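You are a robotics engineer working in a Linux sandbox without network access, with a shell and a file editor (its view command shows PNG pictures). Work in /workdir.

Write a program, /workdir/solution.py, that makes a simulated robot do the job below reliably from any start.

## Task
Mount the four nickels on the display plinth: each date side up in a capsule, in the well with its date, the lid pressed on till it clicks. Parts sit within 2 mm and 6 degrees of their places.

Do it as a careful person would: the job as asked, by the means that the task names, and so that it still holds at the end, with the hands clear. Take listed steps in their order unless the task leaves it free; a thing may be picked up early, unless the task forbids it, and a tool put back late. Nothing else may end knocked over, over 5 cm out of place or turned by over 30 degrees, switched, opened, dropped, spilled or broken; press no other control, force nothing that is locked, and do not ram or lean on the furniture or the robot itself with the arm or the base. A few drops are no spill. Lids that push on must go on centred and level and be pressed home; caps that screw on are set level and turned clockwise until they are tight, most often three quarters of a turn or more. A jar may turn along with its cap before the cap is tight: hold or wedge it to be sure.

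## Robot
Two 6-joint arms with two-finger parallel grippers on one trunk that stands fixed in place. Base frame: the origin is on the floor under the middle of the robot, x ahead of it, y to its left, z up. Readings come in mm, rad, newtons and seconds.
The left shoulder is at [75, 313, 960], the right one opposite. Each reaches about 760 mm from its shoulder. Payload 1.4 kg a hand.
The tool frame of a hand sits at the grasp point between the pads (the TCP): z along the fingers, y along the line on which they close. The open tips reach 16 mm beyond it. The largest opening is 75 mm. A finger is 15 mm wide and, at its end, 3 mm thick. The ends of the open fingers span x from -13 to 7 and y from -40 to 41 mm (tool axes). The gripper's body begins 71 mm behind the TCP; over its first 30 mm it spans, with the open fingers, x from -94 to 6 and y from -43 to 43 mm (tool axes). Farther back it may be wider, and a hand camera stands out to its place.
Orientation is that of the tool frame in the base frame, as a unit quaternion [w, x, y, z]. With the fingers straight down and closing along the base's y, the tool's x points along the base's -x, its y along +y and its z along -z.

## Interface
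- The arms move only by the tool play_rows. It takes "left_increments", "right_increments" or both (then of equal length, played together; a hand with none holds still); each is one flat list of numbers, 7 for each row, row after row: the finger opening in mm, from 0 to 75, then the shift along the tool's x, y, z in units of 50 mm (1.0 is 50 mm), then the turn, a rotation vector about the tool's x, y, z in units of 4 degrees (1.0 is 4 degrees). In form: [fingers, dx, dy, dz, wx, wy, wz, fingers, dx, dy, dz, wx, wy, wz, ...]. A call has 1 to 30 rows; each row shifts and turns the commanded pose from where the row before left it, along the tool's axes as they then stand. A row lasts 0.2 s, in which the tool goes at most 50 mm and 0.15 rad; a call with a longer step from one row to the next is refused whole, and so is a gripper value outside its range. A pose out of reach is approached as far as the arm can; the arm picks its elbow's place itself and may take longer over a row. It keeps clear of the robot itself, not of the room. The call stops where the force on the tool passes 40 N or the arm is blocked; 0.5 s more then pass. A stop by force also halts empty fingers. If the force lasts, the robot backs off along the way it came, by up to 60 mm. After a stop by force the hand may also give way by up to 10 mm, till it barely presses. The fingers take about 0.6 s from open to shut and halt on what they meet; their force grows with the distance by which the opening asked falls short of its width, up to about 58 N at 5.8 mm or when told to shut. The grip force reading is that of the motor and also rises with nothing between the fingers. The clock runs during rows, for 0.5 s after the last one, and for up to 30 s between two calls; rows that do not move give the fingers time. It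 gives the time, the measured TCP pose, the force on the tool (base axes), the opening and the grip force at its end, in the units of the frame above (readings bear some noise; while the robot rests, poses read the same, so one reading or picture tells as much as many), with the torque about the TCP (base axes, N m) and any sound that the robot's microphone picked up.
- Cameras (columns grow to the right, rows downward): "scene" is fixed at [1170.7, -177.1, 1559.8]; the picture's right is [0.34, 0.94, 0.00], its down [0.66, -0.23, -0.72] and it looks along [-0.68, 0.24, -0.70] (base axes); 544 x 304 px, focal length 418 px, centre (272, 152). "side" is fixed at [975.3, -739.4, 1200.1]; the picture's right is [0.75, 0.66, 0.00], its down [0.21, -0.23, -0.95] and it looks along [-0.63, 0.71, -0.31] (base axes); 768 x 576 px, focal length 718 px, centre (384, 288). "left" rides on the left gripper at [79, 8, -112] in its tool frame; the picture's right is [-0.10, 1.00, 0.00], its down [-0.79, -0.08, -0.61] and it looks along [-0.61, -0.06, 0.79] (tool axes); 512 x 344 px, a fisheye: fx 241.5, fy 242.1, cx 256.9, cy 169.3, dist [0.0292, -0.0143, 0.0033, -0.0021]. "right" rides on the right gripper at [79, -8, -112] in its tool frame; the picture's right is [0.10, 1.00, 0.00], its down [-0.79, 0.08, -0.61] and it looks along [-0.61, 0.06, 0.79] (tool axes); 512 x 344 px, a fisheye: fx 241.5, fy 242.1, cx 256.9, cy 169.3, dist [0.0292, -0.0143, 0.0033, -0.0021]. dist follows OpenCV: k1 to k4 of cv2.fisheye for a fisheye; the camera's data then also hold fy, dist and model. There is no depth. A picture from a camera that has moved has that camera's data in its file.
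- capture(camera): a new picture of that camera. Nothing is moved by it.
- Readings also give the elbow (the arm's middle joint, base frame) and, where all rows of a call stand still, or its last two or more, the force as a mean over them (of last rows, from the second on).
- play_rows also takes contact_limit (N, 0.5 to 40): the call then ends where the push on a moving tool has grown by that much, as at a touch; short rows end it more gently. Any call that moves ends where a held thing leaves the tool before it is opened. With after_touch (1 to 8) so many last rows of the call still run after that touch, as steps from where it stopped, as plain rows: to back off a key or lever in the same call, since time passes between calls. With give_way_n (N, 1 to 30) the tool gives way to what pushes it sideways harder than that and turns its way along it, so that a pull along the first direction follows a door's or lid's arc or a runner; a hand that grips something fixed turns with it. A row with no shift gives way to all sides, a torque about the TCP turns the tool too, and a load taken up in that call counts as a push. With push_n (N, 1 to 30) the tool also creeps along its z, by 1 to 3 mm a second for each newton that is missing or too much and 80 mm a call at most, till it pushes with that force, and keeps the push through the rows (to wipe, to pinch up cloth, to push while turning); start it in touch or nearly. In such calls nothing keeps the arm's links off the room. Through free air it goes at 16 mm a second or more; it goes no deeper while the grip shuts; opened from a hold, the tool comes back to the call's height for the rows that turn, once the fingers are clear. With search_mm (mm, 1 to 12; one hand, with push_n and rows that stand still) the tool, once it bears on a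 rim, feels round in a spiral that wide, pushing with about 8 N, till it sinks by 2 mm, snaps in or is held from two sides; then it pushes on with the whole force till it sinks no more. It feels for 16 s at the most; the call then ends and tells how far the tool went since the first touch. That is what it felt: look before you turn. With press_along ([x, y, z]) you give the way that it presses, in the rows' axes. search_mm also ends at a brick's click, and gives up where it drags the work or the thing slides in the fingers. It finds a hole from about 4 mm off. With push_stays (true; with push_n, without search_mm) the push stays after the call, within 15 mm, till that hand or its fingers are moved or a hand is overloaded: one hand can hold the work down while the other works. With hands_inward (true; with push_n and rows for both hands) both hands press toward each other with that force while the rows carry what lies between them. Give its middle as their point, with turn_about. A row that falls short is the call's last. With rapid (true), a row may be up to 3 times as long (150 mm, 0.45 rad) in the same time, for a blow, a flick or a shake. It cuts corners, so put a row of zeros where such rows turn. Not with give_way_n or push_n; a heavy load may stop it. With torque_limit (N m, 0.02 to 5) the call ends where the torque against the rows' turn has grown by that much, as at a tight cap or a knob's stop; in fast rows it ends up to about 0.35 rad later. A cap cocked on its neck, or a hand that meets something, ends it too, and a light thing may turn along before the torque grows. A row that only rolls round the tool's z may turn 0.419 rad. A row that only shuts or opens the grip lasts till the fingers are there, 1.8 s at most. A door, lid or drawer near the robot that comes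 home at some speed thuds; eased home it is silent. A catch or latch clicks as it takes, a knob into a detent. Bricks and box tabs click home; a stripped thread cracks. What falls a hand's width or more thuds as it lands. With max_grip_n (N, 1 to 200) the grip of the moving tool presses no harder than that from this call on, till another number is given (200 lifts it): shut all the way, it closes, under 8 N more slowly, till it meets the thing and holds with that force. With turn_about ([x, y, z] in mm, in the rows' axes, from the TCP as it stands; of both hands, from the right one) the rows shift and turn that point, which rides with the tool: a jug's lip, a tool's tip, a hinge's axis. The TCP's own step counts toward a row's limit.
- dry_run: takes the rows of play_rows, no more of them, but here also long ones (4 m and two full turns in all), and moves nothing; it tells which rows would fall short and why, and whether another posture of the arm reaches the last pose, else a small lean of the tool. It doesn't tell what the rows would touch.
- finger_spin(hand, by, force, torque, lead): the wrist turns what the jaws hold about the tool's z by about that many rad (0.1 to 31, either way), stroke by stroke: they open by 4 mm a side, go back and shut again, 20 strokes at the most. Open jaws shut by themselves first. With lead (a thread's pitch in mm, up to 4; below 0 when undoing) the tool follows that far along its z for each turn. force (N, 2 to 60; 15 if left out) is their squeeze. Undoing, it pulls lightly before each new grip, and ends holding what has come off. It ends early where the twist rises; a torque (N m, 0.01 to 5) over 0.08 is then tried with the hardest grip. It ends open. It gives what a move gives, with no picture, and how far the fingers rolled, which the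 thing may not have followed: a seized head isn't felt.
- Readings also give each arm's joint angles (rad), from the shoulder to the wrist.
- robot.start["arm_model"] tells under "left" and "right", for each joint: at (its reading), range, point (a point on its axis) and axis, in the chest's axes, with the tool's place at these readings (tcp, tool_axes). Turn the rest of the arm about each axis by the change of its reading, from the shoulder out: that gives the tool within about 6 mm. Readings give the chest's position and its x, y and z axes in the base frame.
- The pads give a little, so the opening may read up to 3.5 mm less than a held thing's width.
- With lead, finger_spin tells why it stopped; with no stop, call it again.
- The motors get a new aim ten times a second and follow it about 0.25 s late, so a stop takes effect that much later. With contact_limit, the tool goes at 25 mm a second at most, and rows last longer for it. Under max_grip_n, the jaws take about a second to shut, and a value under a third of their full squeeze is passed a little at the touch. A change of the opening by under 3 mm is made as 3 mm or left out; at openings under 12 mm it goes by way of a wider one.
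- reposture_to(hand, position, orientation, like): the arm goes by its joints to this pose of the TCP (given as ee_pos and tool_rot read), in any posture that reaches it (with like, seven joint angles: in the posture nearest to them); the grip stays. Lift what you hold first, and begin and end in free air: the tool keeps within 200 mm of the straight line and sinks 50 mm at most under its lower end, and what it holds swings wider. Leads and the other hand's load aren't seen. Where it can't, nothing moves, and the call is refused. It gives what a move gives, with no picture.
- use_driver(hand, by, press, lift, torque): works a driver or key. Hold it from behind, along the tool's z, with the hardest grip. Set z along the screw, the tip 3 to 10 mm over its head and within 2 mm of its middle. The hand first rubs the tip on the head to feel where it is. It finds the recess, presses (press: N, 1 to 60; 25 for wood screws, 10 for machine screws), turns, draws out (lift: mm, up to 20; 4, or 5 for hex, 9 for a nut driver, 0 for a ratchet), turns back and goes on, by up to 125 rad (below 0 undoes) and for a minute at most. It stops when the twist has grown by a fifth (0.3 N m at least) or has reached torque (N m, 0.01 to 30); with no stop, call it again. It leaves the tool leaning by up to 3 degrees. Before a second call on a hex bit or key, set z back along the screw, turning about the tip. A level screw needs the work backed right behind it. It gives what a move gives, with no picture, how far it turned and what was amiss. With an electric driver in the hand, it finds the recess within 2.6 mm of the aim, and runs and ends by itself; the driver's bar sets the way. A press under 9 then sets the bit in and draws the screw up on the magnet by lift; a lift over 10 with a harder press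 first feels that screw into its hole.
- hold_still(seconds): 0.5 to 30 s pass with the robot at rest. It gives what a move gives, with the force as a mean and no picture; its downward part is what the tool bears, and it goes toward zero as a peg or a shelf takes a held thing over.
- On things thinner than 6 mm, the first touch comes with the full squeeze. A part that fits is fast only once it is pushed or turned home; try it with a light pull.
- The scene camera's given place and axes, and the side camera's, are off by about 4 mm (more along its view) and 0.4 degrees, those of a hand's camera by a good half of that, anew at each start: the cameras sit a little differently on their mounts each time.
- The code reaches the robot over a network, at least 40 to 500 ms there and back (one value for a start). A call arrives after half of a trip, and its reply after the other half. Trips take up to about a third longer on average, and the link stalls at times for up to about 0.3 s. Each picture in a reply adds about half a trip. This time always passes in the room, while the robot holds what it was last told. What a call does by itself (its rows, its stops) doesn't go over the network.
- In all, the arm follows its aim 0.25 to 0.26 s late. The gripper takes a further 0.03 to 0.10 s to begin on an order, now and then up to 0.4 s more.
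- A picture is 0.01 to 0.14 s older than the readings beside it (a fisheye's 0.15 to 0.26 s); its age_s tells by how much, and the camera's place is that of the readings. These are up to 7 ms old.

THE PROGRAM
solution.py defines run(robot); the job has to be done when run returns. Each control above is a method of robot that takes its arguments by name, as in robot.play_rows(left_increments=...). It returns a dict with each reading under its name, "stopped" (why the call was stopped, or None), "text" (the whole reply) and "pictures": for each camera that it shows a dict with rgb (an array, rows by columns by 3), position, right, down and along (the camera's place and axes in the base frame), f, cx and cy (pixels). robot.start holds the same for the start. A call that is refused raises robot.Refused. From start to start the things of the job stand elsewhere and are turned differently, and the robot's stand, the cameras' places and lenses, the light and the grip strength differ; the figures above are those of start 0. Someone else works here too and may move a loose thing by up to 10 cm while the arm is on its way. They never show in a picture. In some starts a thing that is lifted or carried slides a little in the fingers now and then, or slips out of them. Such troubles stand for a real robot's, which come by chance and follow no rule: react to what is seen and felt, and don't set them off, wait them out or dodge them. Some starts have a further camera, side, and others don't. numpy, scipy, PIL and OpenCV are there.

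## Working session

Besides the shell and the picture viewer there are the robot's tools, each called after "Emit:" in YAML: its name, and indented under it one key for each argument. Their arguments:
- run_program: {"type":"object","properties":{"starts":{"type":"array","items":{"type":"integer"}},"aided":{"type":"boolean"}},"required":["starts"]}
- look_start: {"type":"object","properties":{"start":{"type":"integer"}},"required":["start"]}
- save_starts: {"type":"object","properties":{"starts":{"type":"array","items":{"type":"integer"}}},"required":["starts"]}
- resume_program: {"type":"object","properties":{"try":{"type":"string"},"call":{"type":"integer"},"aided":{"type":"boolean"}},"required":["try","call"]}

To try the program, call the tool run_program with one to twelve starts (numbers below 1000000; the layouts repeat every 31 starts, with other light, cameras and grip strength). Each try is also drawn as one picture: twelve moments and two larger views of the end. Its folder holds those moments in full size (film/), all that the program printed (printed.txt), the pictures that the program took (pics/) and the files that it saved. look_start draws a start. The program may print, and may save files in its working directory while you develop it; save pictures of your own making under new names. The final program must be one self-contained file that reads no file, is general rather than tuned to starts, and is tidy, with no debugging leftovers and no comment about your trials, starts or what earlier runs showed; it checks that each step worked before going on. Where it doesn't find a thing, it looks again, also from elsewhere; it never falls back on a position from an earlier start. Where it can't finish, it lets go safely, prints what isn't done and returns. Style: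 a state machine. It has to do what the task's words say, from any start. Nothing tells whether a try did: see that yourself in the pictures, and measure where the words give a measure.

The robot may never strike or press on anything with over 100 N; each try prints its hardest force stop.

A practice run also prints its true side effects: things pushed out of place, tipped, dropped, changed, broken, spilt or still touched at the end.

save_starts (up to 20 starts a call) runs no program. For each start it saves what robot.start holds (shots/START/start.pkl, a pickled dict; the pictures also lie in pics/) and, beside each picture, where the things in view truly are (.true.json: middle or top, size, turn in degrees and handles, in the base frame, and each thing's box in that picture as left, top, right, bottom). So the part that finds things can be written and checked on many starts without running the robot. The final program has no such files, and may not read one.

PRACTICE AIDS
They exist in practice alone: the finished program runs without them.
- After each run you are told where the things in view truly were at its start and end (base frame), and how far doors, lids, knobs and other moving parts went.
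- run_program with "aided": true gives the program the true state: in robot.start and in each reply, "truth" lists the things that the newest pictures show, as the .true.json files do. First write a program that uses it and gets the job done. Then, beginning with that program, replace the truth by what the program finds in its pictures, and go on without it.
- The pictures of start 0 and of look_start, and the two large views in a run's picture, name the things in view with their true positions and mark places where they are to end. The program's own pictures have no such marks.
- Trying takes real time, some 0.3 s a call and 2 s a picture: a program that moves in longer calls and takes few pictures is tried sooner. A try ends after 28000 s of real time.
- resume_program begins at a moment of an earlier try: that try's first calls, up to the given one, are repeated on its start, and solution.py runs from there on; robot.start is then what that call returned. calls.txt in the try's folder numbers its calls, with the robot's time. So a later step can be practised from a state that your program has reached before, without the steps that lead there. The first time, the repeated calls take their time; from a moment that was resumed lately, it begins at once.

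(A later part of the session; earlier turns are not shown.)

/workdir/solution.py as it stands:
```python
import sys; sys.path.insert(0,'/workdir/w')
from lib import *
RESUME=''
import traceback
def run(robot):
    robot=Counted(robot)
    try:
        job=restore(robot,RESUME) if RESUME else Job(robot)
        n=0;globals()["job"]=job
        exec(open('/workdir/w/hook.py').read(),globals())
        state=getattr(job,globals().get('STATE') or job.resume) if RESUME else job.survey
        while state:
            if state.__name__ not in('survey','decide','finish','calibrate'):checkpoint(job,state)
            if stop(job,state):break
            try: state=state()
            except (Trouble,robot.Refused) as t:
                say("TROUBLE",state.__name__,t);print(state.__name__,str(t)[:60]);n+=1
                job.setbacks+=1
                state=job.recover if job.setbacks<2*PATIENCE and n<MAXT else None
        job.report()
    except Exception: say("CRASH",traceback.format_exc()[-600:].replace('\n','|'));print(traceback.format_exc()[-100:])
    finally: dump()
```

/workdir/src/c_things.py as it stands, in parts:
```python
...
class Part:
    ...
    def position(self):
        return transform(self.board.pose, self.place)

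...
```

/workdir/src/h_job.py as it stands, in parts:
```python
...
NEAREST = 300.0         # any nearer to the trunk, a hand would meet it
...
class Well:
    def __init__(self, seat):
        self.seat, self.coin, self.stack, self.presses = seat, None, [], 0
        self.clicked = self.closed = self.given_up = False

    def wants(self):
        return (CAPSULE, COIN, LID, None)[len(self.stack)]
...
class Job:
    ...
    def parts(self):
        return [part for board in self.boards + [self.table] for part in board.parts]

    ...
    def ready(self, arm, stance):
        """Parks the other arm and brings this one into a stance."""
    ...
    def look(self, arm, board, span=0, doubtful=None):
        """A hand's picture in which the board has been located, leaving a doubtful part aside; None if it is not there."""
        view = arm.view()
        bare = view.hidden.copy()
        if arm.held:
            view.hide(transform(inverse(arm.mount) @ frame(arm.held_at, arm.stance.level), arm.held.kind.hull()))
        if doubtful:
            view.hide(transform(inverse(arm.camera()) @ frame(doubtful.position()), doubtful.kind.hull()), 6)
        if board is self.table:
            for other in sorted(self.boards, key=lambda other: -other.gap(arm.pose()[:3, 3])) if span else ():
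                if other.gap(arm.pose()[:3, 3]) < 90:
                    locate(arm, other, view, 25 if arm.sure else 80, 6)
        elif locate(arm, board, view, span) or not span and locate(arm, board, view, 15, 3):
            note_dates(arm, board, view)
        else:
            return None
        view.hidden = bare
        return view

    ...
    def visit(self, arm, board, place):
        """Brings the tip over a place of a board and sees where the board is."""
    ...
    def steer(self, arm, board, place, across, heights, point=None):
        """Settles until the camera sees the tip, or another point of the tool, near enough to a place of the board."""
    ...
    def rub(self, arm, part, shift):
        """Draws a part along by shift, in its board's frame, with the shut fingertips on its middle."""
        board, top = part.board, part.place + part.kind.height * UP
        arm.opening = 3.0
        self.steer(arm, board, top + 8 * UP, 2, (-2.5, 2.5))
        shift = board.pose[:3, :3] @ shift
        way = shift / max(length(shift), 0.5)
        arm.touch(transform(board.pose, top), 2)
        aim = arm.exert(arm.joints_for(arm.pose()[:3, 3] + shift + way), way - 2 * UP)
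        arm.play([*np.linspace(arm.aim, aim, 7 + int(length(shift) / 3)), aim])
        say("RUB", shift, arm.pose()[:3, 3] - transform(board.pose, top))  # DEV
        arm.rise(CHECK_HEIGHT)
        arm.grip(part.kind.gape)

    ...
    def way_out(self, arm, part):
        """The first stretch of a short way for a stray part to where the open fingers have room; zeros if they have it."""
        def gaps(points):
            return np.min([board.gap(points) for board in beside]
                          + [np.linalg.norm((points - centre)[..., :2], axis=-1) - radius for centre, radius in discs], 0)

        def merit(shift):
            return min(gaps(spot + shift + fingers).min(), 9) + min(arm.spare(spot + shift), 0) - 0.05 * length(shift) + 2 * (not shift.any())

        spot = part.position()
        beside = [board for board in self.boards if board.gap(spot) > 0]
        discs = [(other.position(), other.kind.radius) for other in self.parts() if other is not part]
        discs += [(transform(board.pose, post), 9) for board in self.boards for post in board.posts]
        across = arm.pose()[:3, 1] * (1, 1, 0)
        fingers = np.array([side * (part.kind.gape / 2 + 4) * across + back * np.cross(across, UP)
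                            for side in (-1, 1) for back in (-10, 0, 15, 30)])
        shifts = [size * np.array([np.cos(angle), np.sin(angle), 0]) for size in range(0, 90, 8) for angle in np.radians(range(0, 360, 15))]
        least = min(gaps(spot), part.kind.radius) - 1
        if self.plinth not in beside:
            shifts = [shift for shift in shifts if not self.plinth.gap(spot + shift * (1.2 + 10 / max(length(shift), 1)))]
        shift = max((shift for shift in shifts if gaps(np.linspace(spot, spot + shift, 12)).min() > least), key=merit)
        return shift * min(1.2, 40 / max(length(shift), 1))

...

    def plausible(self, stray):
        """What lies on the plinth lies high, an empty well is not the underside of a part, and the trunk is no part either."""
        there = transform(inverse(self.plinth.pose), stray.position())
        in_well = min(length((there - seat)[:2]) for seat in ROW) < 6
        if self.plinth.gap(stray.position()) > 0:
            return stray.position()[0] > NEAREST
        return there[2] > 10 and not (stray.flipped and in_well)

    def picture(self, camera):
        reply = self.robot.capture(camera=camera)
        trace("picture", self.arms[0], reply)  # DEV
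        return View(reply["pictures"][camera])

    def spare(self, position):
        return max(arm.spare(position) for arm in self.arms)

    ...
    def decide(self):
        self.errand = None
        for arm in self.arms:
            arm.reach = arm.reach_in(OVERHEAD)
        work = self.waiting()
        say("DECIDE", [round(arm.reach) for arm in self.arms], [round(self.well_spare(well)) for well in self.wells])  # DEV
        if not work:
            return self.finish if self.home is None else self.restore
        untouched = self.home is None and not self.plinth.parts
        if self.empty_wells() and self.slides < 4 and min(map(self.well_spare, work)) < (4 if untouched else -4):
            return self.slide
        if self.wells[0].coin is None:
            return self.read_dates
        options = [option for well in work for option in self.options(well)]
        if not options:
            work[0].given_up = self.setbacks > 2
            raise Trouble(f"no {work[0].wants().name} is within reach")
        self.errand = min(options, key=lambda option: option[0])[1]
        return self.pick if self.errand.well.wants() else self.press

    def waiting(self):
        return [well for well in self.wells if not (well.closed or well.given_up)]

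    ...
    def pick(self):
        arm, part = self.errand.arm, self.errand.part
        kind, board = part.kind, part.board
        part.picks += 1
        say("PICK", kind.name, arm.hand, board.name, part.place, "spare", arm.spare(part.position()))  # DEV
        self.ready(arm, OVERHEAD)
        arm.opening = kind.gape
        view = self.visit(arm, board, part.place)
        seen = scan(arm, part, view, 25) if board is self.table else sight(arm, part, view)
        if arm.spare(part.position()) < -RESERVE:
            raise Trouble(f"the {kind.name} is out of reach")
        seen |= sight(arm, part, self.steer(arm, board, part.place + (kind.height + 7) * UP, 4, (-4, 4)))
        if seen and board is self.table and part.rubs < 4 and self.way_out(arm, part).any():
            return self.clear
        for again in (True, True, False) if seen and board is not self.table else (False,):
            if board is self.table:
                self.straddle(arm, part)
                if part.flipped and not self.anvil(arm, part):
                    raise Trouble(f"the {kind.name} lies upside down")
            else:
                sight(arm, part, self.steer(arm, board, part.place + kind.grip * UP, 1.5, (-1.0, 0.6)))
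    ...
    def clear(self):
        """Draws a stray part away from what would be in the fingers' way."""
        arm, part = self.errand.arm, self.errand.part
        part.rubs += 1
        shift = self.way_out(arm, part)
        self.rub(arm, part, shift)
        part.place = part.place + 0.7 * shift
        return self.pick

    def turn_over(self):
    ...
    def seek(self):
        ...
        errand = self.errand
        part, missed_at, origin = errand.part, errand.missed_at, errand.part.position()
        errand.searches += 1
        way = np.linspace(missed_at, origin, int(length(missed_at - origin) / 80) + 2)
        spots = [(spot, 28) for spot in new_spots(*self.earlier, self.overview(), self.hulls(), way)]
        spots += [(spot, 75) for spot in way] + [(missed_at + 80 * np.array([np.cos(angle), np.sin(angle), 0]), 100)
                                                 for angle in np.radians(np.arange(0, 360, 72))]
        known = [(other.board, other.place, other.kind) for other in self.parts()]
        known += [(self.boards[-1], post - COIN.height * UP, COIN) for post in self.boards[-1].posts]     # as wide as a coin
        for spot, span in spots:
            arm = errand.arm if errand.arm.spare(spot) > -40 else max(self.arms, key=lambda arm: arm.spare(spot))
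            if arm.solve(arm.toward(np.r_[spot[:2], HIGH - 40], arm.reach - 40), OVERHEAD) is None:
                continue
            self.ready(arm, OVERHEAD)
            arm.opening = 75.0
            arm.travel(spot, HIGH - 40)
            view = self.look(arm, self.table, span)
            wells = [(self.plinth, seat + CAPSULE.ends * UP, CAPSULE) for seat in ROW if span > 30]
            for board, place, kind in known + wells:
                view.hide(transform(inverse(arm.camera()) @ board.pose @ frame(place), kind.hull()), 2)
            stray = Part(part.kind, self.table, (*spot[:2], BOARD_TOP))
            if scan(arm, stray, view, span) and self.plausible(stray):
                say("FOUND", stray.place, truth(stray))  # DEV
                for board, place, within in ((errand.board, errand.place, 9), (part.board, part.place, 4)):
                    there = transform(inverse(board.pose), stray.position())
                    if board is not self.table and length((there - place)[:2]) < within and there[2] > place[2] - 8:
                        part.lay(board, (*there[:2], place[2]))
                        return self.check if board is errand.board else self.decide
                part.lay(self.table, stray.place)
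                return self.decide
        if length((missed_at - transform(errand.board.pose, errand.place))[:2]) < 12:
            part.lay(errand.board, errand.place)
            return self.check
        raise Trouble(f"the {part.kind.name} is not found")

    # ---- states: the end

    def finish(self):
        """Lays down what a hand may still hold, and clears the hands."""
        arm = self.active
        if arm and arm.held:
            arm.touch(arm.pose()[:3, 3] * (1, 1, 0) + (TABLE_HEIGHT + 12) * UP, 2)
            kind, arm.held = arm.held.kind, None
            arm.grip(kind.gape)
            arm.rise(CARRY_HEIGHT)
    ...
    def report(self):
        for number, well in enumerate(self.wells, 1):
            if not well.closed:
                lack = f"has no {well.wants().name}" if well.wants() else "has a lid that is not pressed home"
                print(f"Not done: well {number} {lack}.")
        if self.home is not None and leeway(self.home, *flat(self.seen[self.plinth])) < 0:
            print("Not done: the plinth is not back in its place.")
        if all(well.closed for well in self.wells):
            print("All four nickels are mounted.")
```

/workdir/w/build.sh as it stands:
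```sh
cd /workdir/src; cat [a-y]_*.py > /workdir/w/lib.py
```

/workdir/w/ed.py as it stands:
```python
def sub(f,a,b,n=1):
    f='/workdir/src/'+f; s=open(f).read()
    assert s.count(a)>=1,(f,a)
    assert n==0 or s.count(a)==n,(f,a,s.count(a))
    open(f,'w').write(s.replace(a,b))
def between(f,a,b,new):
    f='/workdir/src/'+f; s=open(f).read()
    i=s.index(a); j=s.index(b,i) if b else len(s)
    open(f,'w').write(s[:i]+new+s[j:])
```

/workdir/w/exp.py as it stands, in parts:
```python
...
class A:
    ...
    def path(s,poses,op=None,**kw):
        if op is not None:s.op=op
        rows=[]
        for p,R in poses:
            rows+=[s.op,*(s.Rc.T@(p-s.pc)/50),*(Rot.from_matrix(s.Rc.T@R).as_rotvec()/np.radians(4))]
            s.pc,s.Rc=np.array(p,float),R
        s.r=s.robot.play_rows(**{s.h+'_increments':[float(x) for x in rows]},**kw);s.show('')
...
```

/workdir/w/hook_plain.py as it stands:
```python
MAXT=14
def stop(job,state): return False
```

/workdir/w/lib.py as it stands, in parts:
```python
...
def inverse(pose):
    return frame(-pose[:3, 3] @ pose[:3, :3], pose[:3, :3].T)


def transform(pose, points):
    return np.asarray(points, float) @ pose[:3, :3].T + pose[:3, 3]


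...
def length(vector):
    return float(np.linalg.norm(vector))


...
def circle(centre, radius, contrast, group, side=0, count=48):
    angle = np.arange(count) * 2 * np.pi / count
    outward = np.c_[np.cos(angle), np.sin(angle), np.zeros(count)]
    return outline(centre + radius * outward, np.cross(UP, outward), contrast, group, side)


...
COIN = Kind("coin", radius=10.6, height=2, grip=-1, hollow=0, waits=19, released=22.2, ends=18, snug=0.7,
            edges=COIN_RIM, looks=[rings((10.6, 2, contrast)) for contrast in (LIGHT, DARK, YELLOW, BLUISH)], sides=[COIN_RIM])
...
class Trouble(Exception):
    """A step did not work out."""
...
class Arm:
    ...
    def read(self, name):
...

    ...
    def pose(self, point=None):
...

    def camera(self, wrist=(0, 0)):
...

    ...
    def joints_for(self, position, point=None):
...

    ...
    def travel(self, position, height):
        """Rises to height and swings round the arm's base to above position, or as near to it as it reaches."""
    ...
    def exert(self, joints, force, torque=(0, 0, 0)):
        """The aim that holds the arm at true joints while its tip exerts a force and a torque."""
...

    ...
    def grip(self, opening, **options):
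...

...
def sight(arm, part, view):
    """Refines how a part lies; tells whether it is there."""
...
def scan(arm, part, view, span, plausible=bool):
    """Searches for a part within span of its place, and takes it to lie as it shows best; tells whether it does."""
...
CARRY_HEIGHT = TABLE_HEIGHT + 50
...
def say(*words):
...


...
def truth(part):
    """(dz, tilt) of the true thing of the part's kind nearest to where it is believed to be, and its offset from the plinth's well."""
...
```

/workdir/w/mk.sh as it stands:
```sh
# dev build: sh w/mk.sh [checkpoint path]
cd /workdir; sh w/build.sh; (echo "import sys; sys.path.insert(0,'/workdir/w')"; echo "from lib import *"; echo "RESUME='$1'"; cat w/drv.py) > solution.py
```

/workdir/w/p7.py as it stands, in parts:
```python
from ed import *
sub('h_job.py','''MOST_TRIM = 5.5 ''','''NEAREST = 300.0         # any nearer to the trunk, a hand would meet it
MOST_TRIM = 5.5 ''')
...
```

```bash
cd /workdir/w; cat ed.py; cat drv.py; cat e.sh f.sh; cat > p11.py <<'EOF'
from ed import *
F='h_job.py'
sub(F,'''        self.clicked = self.closed = self.given_up = False

    def wants(self):''','''        self.clicked = self.closed = self.given_up = self.unseated = False
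        self.doubts = 0     # looks that are still due since a stray part was handled next to it

    def wants(self):''')
sub(F,'''        aim = arm.exert(arm.joints_for(arm.pose()[:3, 3] + shift + way), way - 2 * UP)
''','''        fall = part.kind.radius * np.sin(length(part.lean))
        aim = arm.exert(arm.joints_for(arm.pose()[:3, 3] + shift + way - fall * UP), way - 2 * UP)
''')
sub(F,'''        """The first stretch of a short way for a stray part to where the open fingers have room; zeros if they have it."""''',
'''        """The first stretch of a short way for a stray part to where it lies flat and the open fingers have room, else zeros."""''')
sub(F,'''            return min(gaps(spot + shift + fingers).min(), 9) + min(arm.spare(spot + shift), 0) - 0.05 * length(shift) + 2 * (not shift.any())

        spot = part.position()
        beside = [board for board in self.boards if board.gap(spot) > 0]
''','''            room = min(gaps(spot + shift + fingers).min(), gaps(spot + shift) + 7 - part.kind.radius if leans else 9, 9)
            return room + min(arm.spare(spot + shift), 0) - 0.05 * length(shift) + 2 * (not shift.any())

        spot, leans = part.position(), part.lean.any()
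        beside = [board for board in self.boards if board.gap(circle(spot, 5 * leans, ANY, 0)[:, :3]).any()]
''')
between(F,'    def plausible(self, stray):','    def picture(self, camera):','''    def plausible(self, stray):
        """Whether a sighting can be the part that is sought, and not another one, a post, an empty well or the trunk."""
        eye, below = self.active.camera()[:3, 3], self.errand.well.stack if stray.kind is LID else []
        ray = stray.position() + stray.kind.height * UP - eye
        others = [part.position() + part.kind.height * UP for part in self.parts() if part not in [self.errand.part, *below]]
        others += [transform(board.pose, post) for board in self.boards[2:] for post in board.posts if stray.kind is COIN]
        if any(length(np.cross(ray, other - eye)) < 3 * length(ray) for other in others):
            return False
        if self.plinth.gap(stray.position()) > 0:
            return stray.position()[0] > NEAREST
        there = transform(inverse(self.plinth.pose), stray.position())
        return there[2] > 8 and not (stray.flipped and min(length((there - seat)[:2]) for seat in ROW) < 6)

''')
sub(F,'''        work = self.waiting()
''','''        if any(well.doubts for well in self.wells):
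            return self.audit
        work = self.waiting()
''')
sub(F,'''        seen = scan(arm, part, view, 25) if board is self.table else sight(arm, part, view)
''','''        seen = scan(arm, part, view, 25, self.plausible) if board is self.table else sight(arm, part, view)
''')
sub(F,'''        seen |= sight(arm, part, self.steer(arm, board, part.place + (kind.height + 7) * UP, 4, (-4, 4)))
''','''        if board is self.table:
            for well in self.wells:
                if well.stack and length(well.stack[0].position() - part.position()) < 60:
                    well.doubts = 4
        seen |= sight(arm, part, self.steer(arm, board, part.place + (kind.height + 7) * UP, 4, (-4, 4)))
''')
sub(F,'''        part.place = part.place + 0.7 * shift
        return self.pick
''','''        part.place, part.lean = part.place + 0.7 * shift, np.zeros(3)
        return self.decide
''')
sub(F,'''        known += [(self.boards[-1], post - COIN.height * UP, COIN) for post in self.boards[-1].posts]     # as wide as a coin
''','')
sub(F,'''            if scan(arm, stray, view, span) and self.plausible(stray):''','''            if scan(arm, stray, view, span, self.plausible):''')
sub(F,'''    # ---- states: the end
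''','''    def audit(self):
        """Sees whether a capsule is still in its well, and rubs it back with all that it holds if not."""
        well = max(self.wells, key=lambda well: well.doubts)
        well.doubts -= 1
        shell = [part for part in well.stack if part.kind is not COIN][-1]
        arm = max(self.arms, key=lambda arm: (min(arm.spare(shell.position()), 0), arm is self.active))
        self.ready(arm, OVERHEAD)
        arm.opening = LID.gape
        view = self.visit(arm, self.plinth, shell.place)
        seen = sight(arm, shell, view) or scan(arm, shell, view, 22)
        gap = (well.seat - shell.place) * (1, 1, 0)
        say("AUDIT", shell.kind.name, seen, gap, truth(shell))  # DEV
        well.unseated = length(gap) > shell.kind.snug + 0.8
        if seen and not well.unseated:
            well.doubts = 0
        elif seen:
            for part in well.stack:
                part.place = np.r_[shell.place[:2], part.place[2]]
            if well.doubts:
                self.rub(arm, well.stack[-1], gap)
                for part in well.stack:
                    part.place = part.place + 0.8 * gap
        return self.decide

    # ---- states: the end
''')
sub(F,'''                print(f"Not done: well {number} {lack}.")
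''','''                print(f"Not done: well {number} {lack}.")
            if well.unseated:
                print(f"Not done: the capsule of well {number} is off its seat.")
''')
sub(F,'''        if all(well.closed for well in self.wells):''','''        if all(well.closed and not well.unseated for well in self.wells):''')
EOF
python p11.py; cd ..; sh w/mk.sh; python -c "
import sys;sys.path.insert(0,'w');import lib"; ls runs | tail -50 | tr '\n' ' '
```

```text
def sub(f,a,b,n=1):
    f='/workdir/src/'+f; s=open(f).read()
    assert s.count(a)>=1,(f,a)
    assert n==0 or s.count(a)==n,(f,a,s.count(a))
    open(f,'w').write(s.replace(a,b))
def between(f,a,b,new):
    f='/workdir/src/'+f; s=open(f).read()
    i=s.index(a); j=s.index(b,i) if b else len(s)
    open(f,'w').write(s[:i]+new+s[j:])
import traceback
def run(robot):
    robot=Counted(robot)
    try:
        job=restore(robot,RESUME) if RESUME else Job(robot)
        n=0;globals()["job"]=job
        exec(open('/workdir/w/hook.py').read(),globals())
        state=getattr(job,globals().get('STATE') or job.resume) if RESUME else job.survey
        while state:
            if state.__name__ not in('survey','decide','finish','calibrate'):checkpoint(job,state)
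            if stop(job,state):break
            try: state=state()
            except (Trouble,robot.Refused) as t:
                say("TROUBLE",state.__name__,t);print(state.__name__,str(t)[:60]);n+=1
                job.setbacks+=1
                state=job.recover if job.setbacks<2*PATIENCE and n<MAXT else None
        job.report()
    except Exception: say("CRASH",traceback.format_exc()[-600:].replace('\n','|'));print(traceback.format_exc()[-100:])
    finally: dump()
# events of a run: sh w/e.sh RUNPREFIX [pattern]
for d in /workdir/runs/$1*; do echo "== $d"; awk '/^  picture/{n=$2;next} /^@/{c=$2;next} /^MISS/{m++;l=$0;next} /^  (play|reposture)/{if($0~/stopped|heard/){sub(/lag.*\] F/,"F");print "   " substr($0,1,200)};next} /^  /{if($0~/^  (locate|sight|held|follow|calibrate|surprise|restless)/)next} {if(m){$0=$0 " (" m " " substr(l,5) ")"};m=0;gsub(/  +/," ");gsub(/\[ /,"[");print "@" c "/" n " " $0}' $d/out.txt | grep -a "${2:-.}" | cut -c1-220; done
sh /workdir/w/e.sh $1 | grep -av "DECIDE\|  scan\|PICK [a-z]* [a-z]* \(cap\|coin\|lid\)\|PUT\|DATES\|INJECT None\|dropped for\|HELD.*z 2[01].0 tilt 0\|heard: snap\|^@.* TOW [0-9]" | sed 's/truth/T/;s/ spare.*//;s/np.float64//g;s/\(\.[0-9]\)[0-9]*/\1/g;s/coin capsule/cap/;s/capsule lid/lid/' | cut -c1-${2:-130}
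047_start512 047_start520 048_start498 048_start504 048_start513 048_start518 049_start518 050_start518 051_start518 052_start513 052_start518 052_start525 053_start1013 053_start2061 053_start2924 053_start3016 053_start3155 053_start3445 053_start4259 053_start4358 053_start7969 053_start947 054_start1285 054_start3563 054_start3571 054_start3816 054_start4035 054_start4091 054_start4181 054_start5544 054_start5649 054_start5903 054_start7007 055_start407 056_start1978 056_start3252 056_start3554 056_start5137 056_start5727 056_start6180 056_start6312 056_start6634 056_start7518 056_start969 057_start1 057_start16 057_start24 057_start27 057_start41 057_start57 
```

```bash
cd /workdir; cp w/hook_plain.py w/hook.py; sh w/mk.sh
```

```text
(no output)
```

Emit:
run_program:
  starts: [969,6312]
  aided: true

```text
start 969: the program ran to its end; ended at 1318 s after 607 calls; force stops 0; side effects: none; picture: runs/058_start969/film.png
truly, at the start (base frame, mm): display plinth middle [614.0, 29.0, 769.0], turned 9.0 degrees; coin capsule middle [458.0, 244.0, 780.0], turned -107.0 degrees; old nickel middle [462.0, 25.0, 780.0], turned -120.0 degrees; coin capsule middle [442.0, 190.0, 780.0], turned -107.0 degrees; dark war nickel middle [462.0, -75.0, 780.0], turned -95.0 degrees; coin capsule middle [516.0, 226.0, 780.0], turned -107.0 degrees; shiny nickel middle [462.0, 75.0, 780.0], turned -70.0 degrees; coin capsule middle [499.0, 173.0, 780.0], turned -107.0 degrees; modern nickel middle [462.0, -25.0, 780.0], turned -45.0 degrees; capsule lid middle [513.0, -158.0, 781.0], turned -122.0 degrees; capsule lid middle [483.0, -206.0, 781.0], turned -122.0 degrees; capsule lid middle [564.0, -190.0, 781.0], turned -122.0 degrees;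 capsule lid middle [534.0, -238.0, 781.0], turned -122.0 degrees; capsule board middle [479.0, 208.0, 768.0], turned -107.0 degrees; lid board middle [524.0, -198.0, 771.0], turned -122.0 degrees
truly, at the end (base frame, mm): display plinth middle [625.0, 3.0, 769.0], turned 21.0 degrees; coin capsule middle [644.0, 23.0, 778.0], turned -163.0 degrees; old nickel middle [552.0, -13.0, 779.0], turned -153.0 degrees; coin capsule middle [690.0, 41.0, 778.0], turned -152.0 degrees; dark war nickel middle [598.0, 5.0, 779.0], turned -120.0 degrees; coin capsule middle [552.0, -13.0, 778.0], turned -166.0 degrees; shiny nickel middle [644.0, 22.0, 779.0], turned -106.0 degrees; coin capsule middle [598.0, 5.0, 778.0], turned -150.0 degrees; modern nickel middle [690.0, 41.0, 779.0], turned -66.0 degrees; capsule lid middle [552.0, -13.0, 781.0], turned -145.0 degrees; capsule lid middle [598.0, 5.0, 781.0], turned -140.0 degrees; capsule lid middle [644.0, 23.0, 782.0], turned -126.0 degrees; capsule lid middle [690.0, 41.0, 781.0], turned -118.0 degrees; capsule board middle [479.0, 208.0, 768.0], turned -107.0 degrees; lid board middle [524.0, -198.0, 771.0], turned -122.0 degrees
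truly, parts that move: scale tare button slides from 0 (shut) to 2 (open) mm: -0 at the start, -0 to -0 on the way, -0 at the end; coin case lid turns from 0 (shut) to 105 (open) degrees: -0 at the start, -0 to -0 on the way, -0 at the end; scale power button slides from 0 (shut) to 2 (open) mm: -0 at the start, -0 to -0 on the way, -0 at the end
check the capsule does not sit in its place
All four nickels are mounted.

start 6312: the program ran to its end; ended at 932 s after 456 calls; force stops 0; side effects: none; picture: runs/058_start6312/film.png
truly, at the start (base frame, mm): display plinth middle [550.0, -99.0, 769.0], turned -18.0 degrees; coin capsule middle [457.0, 152.0, 780.0], turned -89.0 degrees; old nickel middle [386.0, -5.0, 780.0], turned -118.0 degrees; coin capsule middle [458.0, 96.0, 780.0], turned -89.0 degrees; dark war nickel middle [389.0, -105.0, 780.0], turned -93.0 degrees; coin capsule middle [517.0, 153.0, 780.0], turned -89.0 degrees; shiny nickel middle [384.0, 45.0, 780.0], turned -68.0 degrees; coin capsule middle [518.0, 97.0, 780.0], turned -89.0 degrees; modern nickel middle [387.0, -55.0, 780.0], turned -43.0 degrees; capsule lid middle [372.0, -219.0, 781.0], turned -92.0 degrees; capsule lid middle [371.0, -275.0, 781.0], turned -92.0 degrees; capsule lid middle [432.0, -221.0, 781.0], turned -92.0 degrees; capsule lid middle [431.0, -277.0, 781.0], turned -92.0 degrees; lid board middle [402.0, -248.0, 771.0], turned -92.0 degrees; find board middle [374.0, -31.0, 769.0], turned -88.0 degrees; capsule board middle [488.0, 124.0, 768.0], turned -89.0 degrees
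truly, at the end (base frame, mm): display plinth middle [527.0, -107.0, 769.0], turned -38.0 degrees; coin capsule middle [476.0, -50.0, 778.0], turned -105.0 degrees; old nickel middle [476.0, -50.0, 779.0], turned -112.0 degrees; coin capsule middle [594.0, -143.0, 778.0], turned -123.0 degrees; dark war nickel middle [515.0, -81.0, 779.0], turned -78.0 degrees; coin capsule middle [515.0, -81.0, 778.0], turned -108.0 degrees; shiny nickel middle [554.0, -112.0, 779.0], turned -77.0 degrees; coin capsule middle [554.0, -112.0, 778.0], turned -121.0 degrees; modern nickel middle [593.0, -143.0, 779.0], turned -63.0 degrees; capsule lid middle [515.0, -81.0, 781.0], turned -75.0 degrees; capsule lid middle [594.0, -143.0, 781.0], turned -68.0 degrees; capsule lid middle [554.0, -112.0, 781.0], turned -77.0 degrees; capsule lid middle [476.0, -50.0, 781.0], turned -60.0 degrees; lid board middle [402.0, -248.0, 771.0], turned -92.0 degrees; capsule board middle [488.0, 124.0, 768.0], turned -89.0 degrees
truly, parts that move: scale tare button slides from 0 (shut) to 2 (open) mm: -0 at the start, -0 to -0 on the way, -0 at the end; scale power button slides from 0 (shut) to 2 (open) mm: -0 at the start, -0 to -0 on the way, -0 at the end; coin case lid turns from 0 (shut) to 105 (open) degrees: -0 at the start, -0 to -0 on the way, -0 at the end
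All four nickels are mounted.
```

```bash
cd /workdir; sh w/f.sh 058 | grep -av "CHECK.*True\|PRESS\|FACE\|floor" | head -60
```

```text
== /workdir/runs/058_start6312
@24/8 SLIDE 12.0 [-24. -4. -21.] offset [-3.6 -5.3 -0.0]
@24/12 PINCH right [-72.9 12. 15.9 ] 64.1 42.0 -0.6 61.4 1.7 (4 [1.0 -1.2 0.9])
@24/18 SLID 11.4 13.1
@361/113 HELD [0.9 0. -2.5] 30.4 T cap z 22.0 tilt 0 (5 [-0.3 0.2 0.3 ])
@452/137 RESTORE 13.3 [-23.2 -7.8 -20.4]
@452/137 DONE
== /workdir/runs/058_start969
@23/8 SLIDE 10.0 [-24. -20. 54.] offset [9.1 -8.6 0.0]
@23/12 PINCH left [-72.9 12. 15.9 ] 64.1 42.0 0.8 61.4 1.3 (4 [1.6 0.6 0.7])
@23/23 SLID 11.6 -32.2
@210/71 TROUBLE check the capsule does not sit in its place
@213/71 PICK capsule left table [559.4 1.3 15.5 ]
@213/72  measure 1.0 1.0 1.0 0.0 0 [559.3 0.4 15.1]
@213/72  measure 1.0 1.0 1.0 0.0 0 [559.3 0.4 15.3 ]
@213/72  measure 1.0 1.0 1.0 12.4 0 [559.5 0.3 15. ]
@213/72  measure 1.0 1.0 1.0 0.0 0 [559.3 0.5 15.0]
@213/73  measure 1.0 1.0 1.0 0.0 0 [560.7 2.4 15.7] (2 [-0.9 0.6 0.9])
@213/75  measure 1.0 1.0 1.0 0.0 0 [560.2 1.9 15.5] (4 [0.1 0.3 -0.8])
@213/75 HELD [-1.7 0. 1.9 ] 29.9 T cap [567.0, -8.0, 780.0] tilt 6
@236/80 AUDIT capsule True [-0.5 -0.4 -0. ] T cap z 18.0 tilt 0 [0.2 0.3]
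@414/139 HELD [0.5 0. 0.9] 34.3 T lid z 18.0 tilt 0 (7 [-0.4 0.4 -0.2])
@477/155 HELD [0.2 0. 0.5] 34.5 T lid z 18.0 tilt 0 (8 [0.9 0.7 0.1])
@518/163 RESTORE -31.9 [-23.4 -18.7 52.8]
@518/163 PUSH left [44. 40. 0.] 75 [21.1 -54.4 31.8]
@518/167 SHOVE 1.0 22.4 0.3 [-0.0 0.0 -0. ] model [0.2 -0.1 -0.1] 0 z -0.9 [-5. 39. -5. -29. -2. 0.] (2 [-1.4 -0.1 0.5])
@518/168 SHOVE 1.9 22.2 11.7 [0.0 -0.0 -0.0] model [7.7 -4.4 -4.5] 0 z 0.4 [-3. 23. -7. -15. -3. 0.]
@518/169 SHOVE 1.4 10.6 0.8 [0.4 -0.2 -0.3] model [0.5 -0.3 -0.3] 0 z -0.7 [-1. 37. -10. -46. -2. 0.]
@518/170 SHOVE 2.3 10.4 0.5 [0.0 -0.0 -0.0] model [0.3 -0.2 -0.2] 0 z -0.4 [-1. 34. -18. -71. -5. 1.]
@518/171 SHOVE 3.2 10.1 1.4 [0.7 -0.4 -0.6] model [0.9 -0.5 -0.5] 0 z -0.0 [-0. 28. -23. -91. -7. 1.]
@518/172 SHOVE 4.0 9.9 4.7 [2.9 -1.6 -2.2] model [3.1 -1.7 -1.8] 0 z 0.6 [-0. 21. -25. -98. -10. 3.]
@518/173 SHOVE 4.4 9.7 4.7 [3.1 -2.0 -2.1] model [3.1 -1.8 -1.8] 0 z 0.6 [2. 20. -28. -107. -12. 3.]
@518/174 SHOVE 4.8 9.8 11.4 [6.9 -4.4 -5.9] model [7.3 -4.8 -4.4] 0 z 1.1 [2. 12. -27. -85. -14. 4.]
@518/175 SHOVE 4.3 9.5 14.7 [8.9 -6.8 -7.8] model [8.8 -7.0 -5.7] 0 z 2.3 [3. 15. -24. -64. -19. 4.]
@518/176 SHOVE 3.5 10.2 4.3 [2.8 -2.7 -2.5] model [2.4 -2.2 -1.6] 0 z 0.2 [4. 31. -24. -92. -22. 7.]
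@518/177 SHOVE 4.0 11.2 6.4 [3.2 -3.1 -2.9] model [3.5 -3.4 -2.5] 0 z 0.5 [6. 24. -18. -101. -28. 9.]
@518/178 SHOVE 4.2 11.0 8.2 [5.0 -5.2 -4.7] model [4.3 -4.6 -3.2] 0 z 1.2 [10. 23. -16. -98. -30. 9.]
@518/179 SHOVE 4.1 12.9 8.5 [3. -3.4 -3.0] model [4.1 -5.0 -3.3] 0 z 0.4 [13. 29. -30. -78. -31. 9.]
@518/180 SHOVE 4.1 10.9 5.6 [2.5 -3.0 -2.7] model [2.6 -3.4 -2.2] 0 z 0.4 [17. 33. -29. -87. -33. 8.]
@565/182 RESTORE -5.6 [17.0 -52.9 27.1]
@565/182 PUSH right [-66. -40. 0.] 90 [-2.2 -3.4 -2.3]
@565/186 SHOVE 1.0 19.7 3.0 [-0.1 -0.2 0.2 ] model [-1.0 1.4 -1.3] 0 z -2.8 [25. 27. 30. 13. -27. 10.] (2 [0.2 -2.3 0.3])
@565/187 SHOVE 1.6 16.5 0.3 [-0.0 -0.0 0.0] model [-0.1 0.1 -0.1] 0 z -2.7 [32. 29. 29. 21. -45. 15.]
@565/188 SHOVE 2.5 16.1 0.6 [0.0 0.0 -0.0] model [-0.2 0.3 -0.3 ] 0 z -2.6 [37. 30. 26. 32. -63. 22.]
@565/189 SHOVE 3.4 15.6 2.3 [-0.0 -0.0 0.0] model [-0.8 1.1 -1.0] 0 z -2.8 [39. 31. 27. 37. -83. 23.]
@565/190 SHOVE 4.0 13.3 4.2 [0. 0.0 -0.0] model [-1.4 2.0 -1.9] 0 z -2.8 [41. 30. 30. 38. -93. 21.]
@565/191 SHOVE 4.5 9.2 4.4 [-0.0 0.0 -0.0] model [-1.5 2.1 -2.0] 0 z -2.7 [46. 31. 26. 51. -92. 25.]
@565/192 SHOVE 4.9 5.1 0.5 [-0.0 0.0 -0.0] model [-0.2 0.2 -0.2] 0 z -2.7 [56. 28. 31. 50. -100. 27.]
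@565/193 SHOVE 5.8 4.7 1.1 [-0.1 0.3 -0.2] model [-0.3 0.5 -0.5] 0 z -2.4 [60. 31. 27. 61. -117. 31.]
@565/194 SHOVE 6.6 4.2 1.1 [-0.1 0.4 -0.4] model [-0.3 0.5 -0.5 ] 0 z -2.2 [67. 31. 29. 63. -130. 35.]
@565/195 SHOVE 7.5 3.9 10.5 [-1.4 6.0 -4.1] model [-3.5 5.2 -4.8] 0 z -2.0 [60. 33. 28. 62. -131. 37.]
@565/196 SHOVE 7.2 2.9 3.7 [-0.6 2.0 -1.6] model [-1.1 1.8 -1.6] 0 z -1.8 [70. 28. 34. 44. -129. 37.]
@565/197 SHOVE 7.7 2.7 20.2 [-2.1 12.1 -9.2 ] model [-5.7 10.6 -9.2] 0 z -2.3 [51. 28. 34. 33. -120. 34.]
@565/198 SHOVE 6.2 2.1 11.2 [-1.1 6.5 -5.1] model [-2.6 6.1 -5.1] 0 z -2.4 [51. 25. 26. 15. -112. 32.]
@606/200 RESTORE 22.3 [11.3 -25.1 12.1]
@606/200 DONE
```

```bash
cd /workdir; cat > w/hook_drops.py <<'EOF'
MAXT=40
import lib
rnd=np.random.default_rng(int(abs(job.arms[0].read('ee_pos')[0])*100)+SEED if 'SEED' in globals() else int(abs(job.arms[0].read('ee_pos')[0])*100))
def my_inject(job):
    e=job.errand;a=e.arm
    if e.board is not job.plinth or getattr(e.part,'tested',0): return 0
    e.part.tested=1
    if rnd.random()>(0.9 if e.part.kind is COIN else 0.3): return 0
    start=a.pose()[:3,3];goal=transform(e.board.pose,e.place)
    for _ in range(100):
        s=rnd.uniform(0.05,1);q=start*(1-s)+goal*s+rnd.normal(0,6,3)
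        if min(b.gap(q) for b in job.boards)<10 and length((q-goal)[:2])>12 and length((q-start)[:2])>10 and a.spare(q)>0:break
    near=min(job.boards,key=lambda b:b.gap(q))
    say("INJECT",e.part.kind.name,q,near.name,transform(inverse(near.pose),q)[:2])
    a.travel(q,CARRY_HEIGHT);a.grip(e.part.kind.gape)
    raise Trouble("drop")
lib.inject=my_inject
import builtins
def print(*a):
    if 'drop' not in a: builtins.print(*[str(x)[:44] for x in a],end='; ')
def stop(job,state): return job.robot.calls>560 and state.__name__=='decide' or job.robot.calls>620
EOF
cp w/hook_drops.py w/hook.py; sh w/mk.sh
```

```text
(no output)
```

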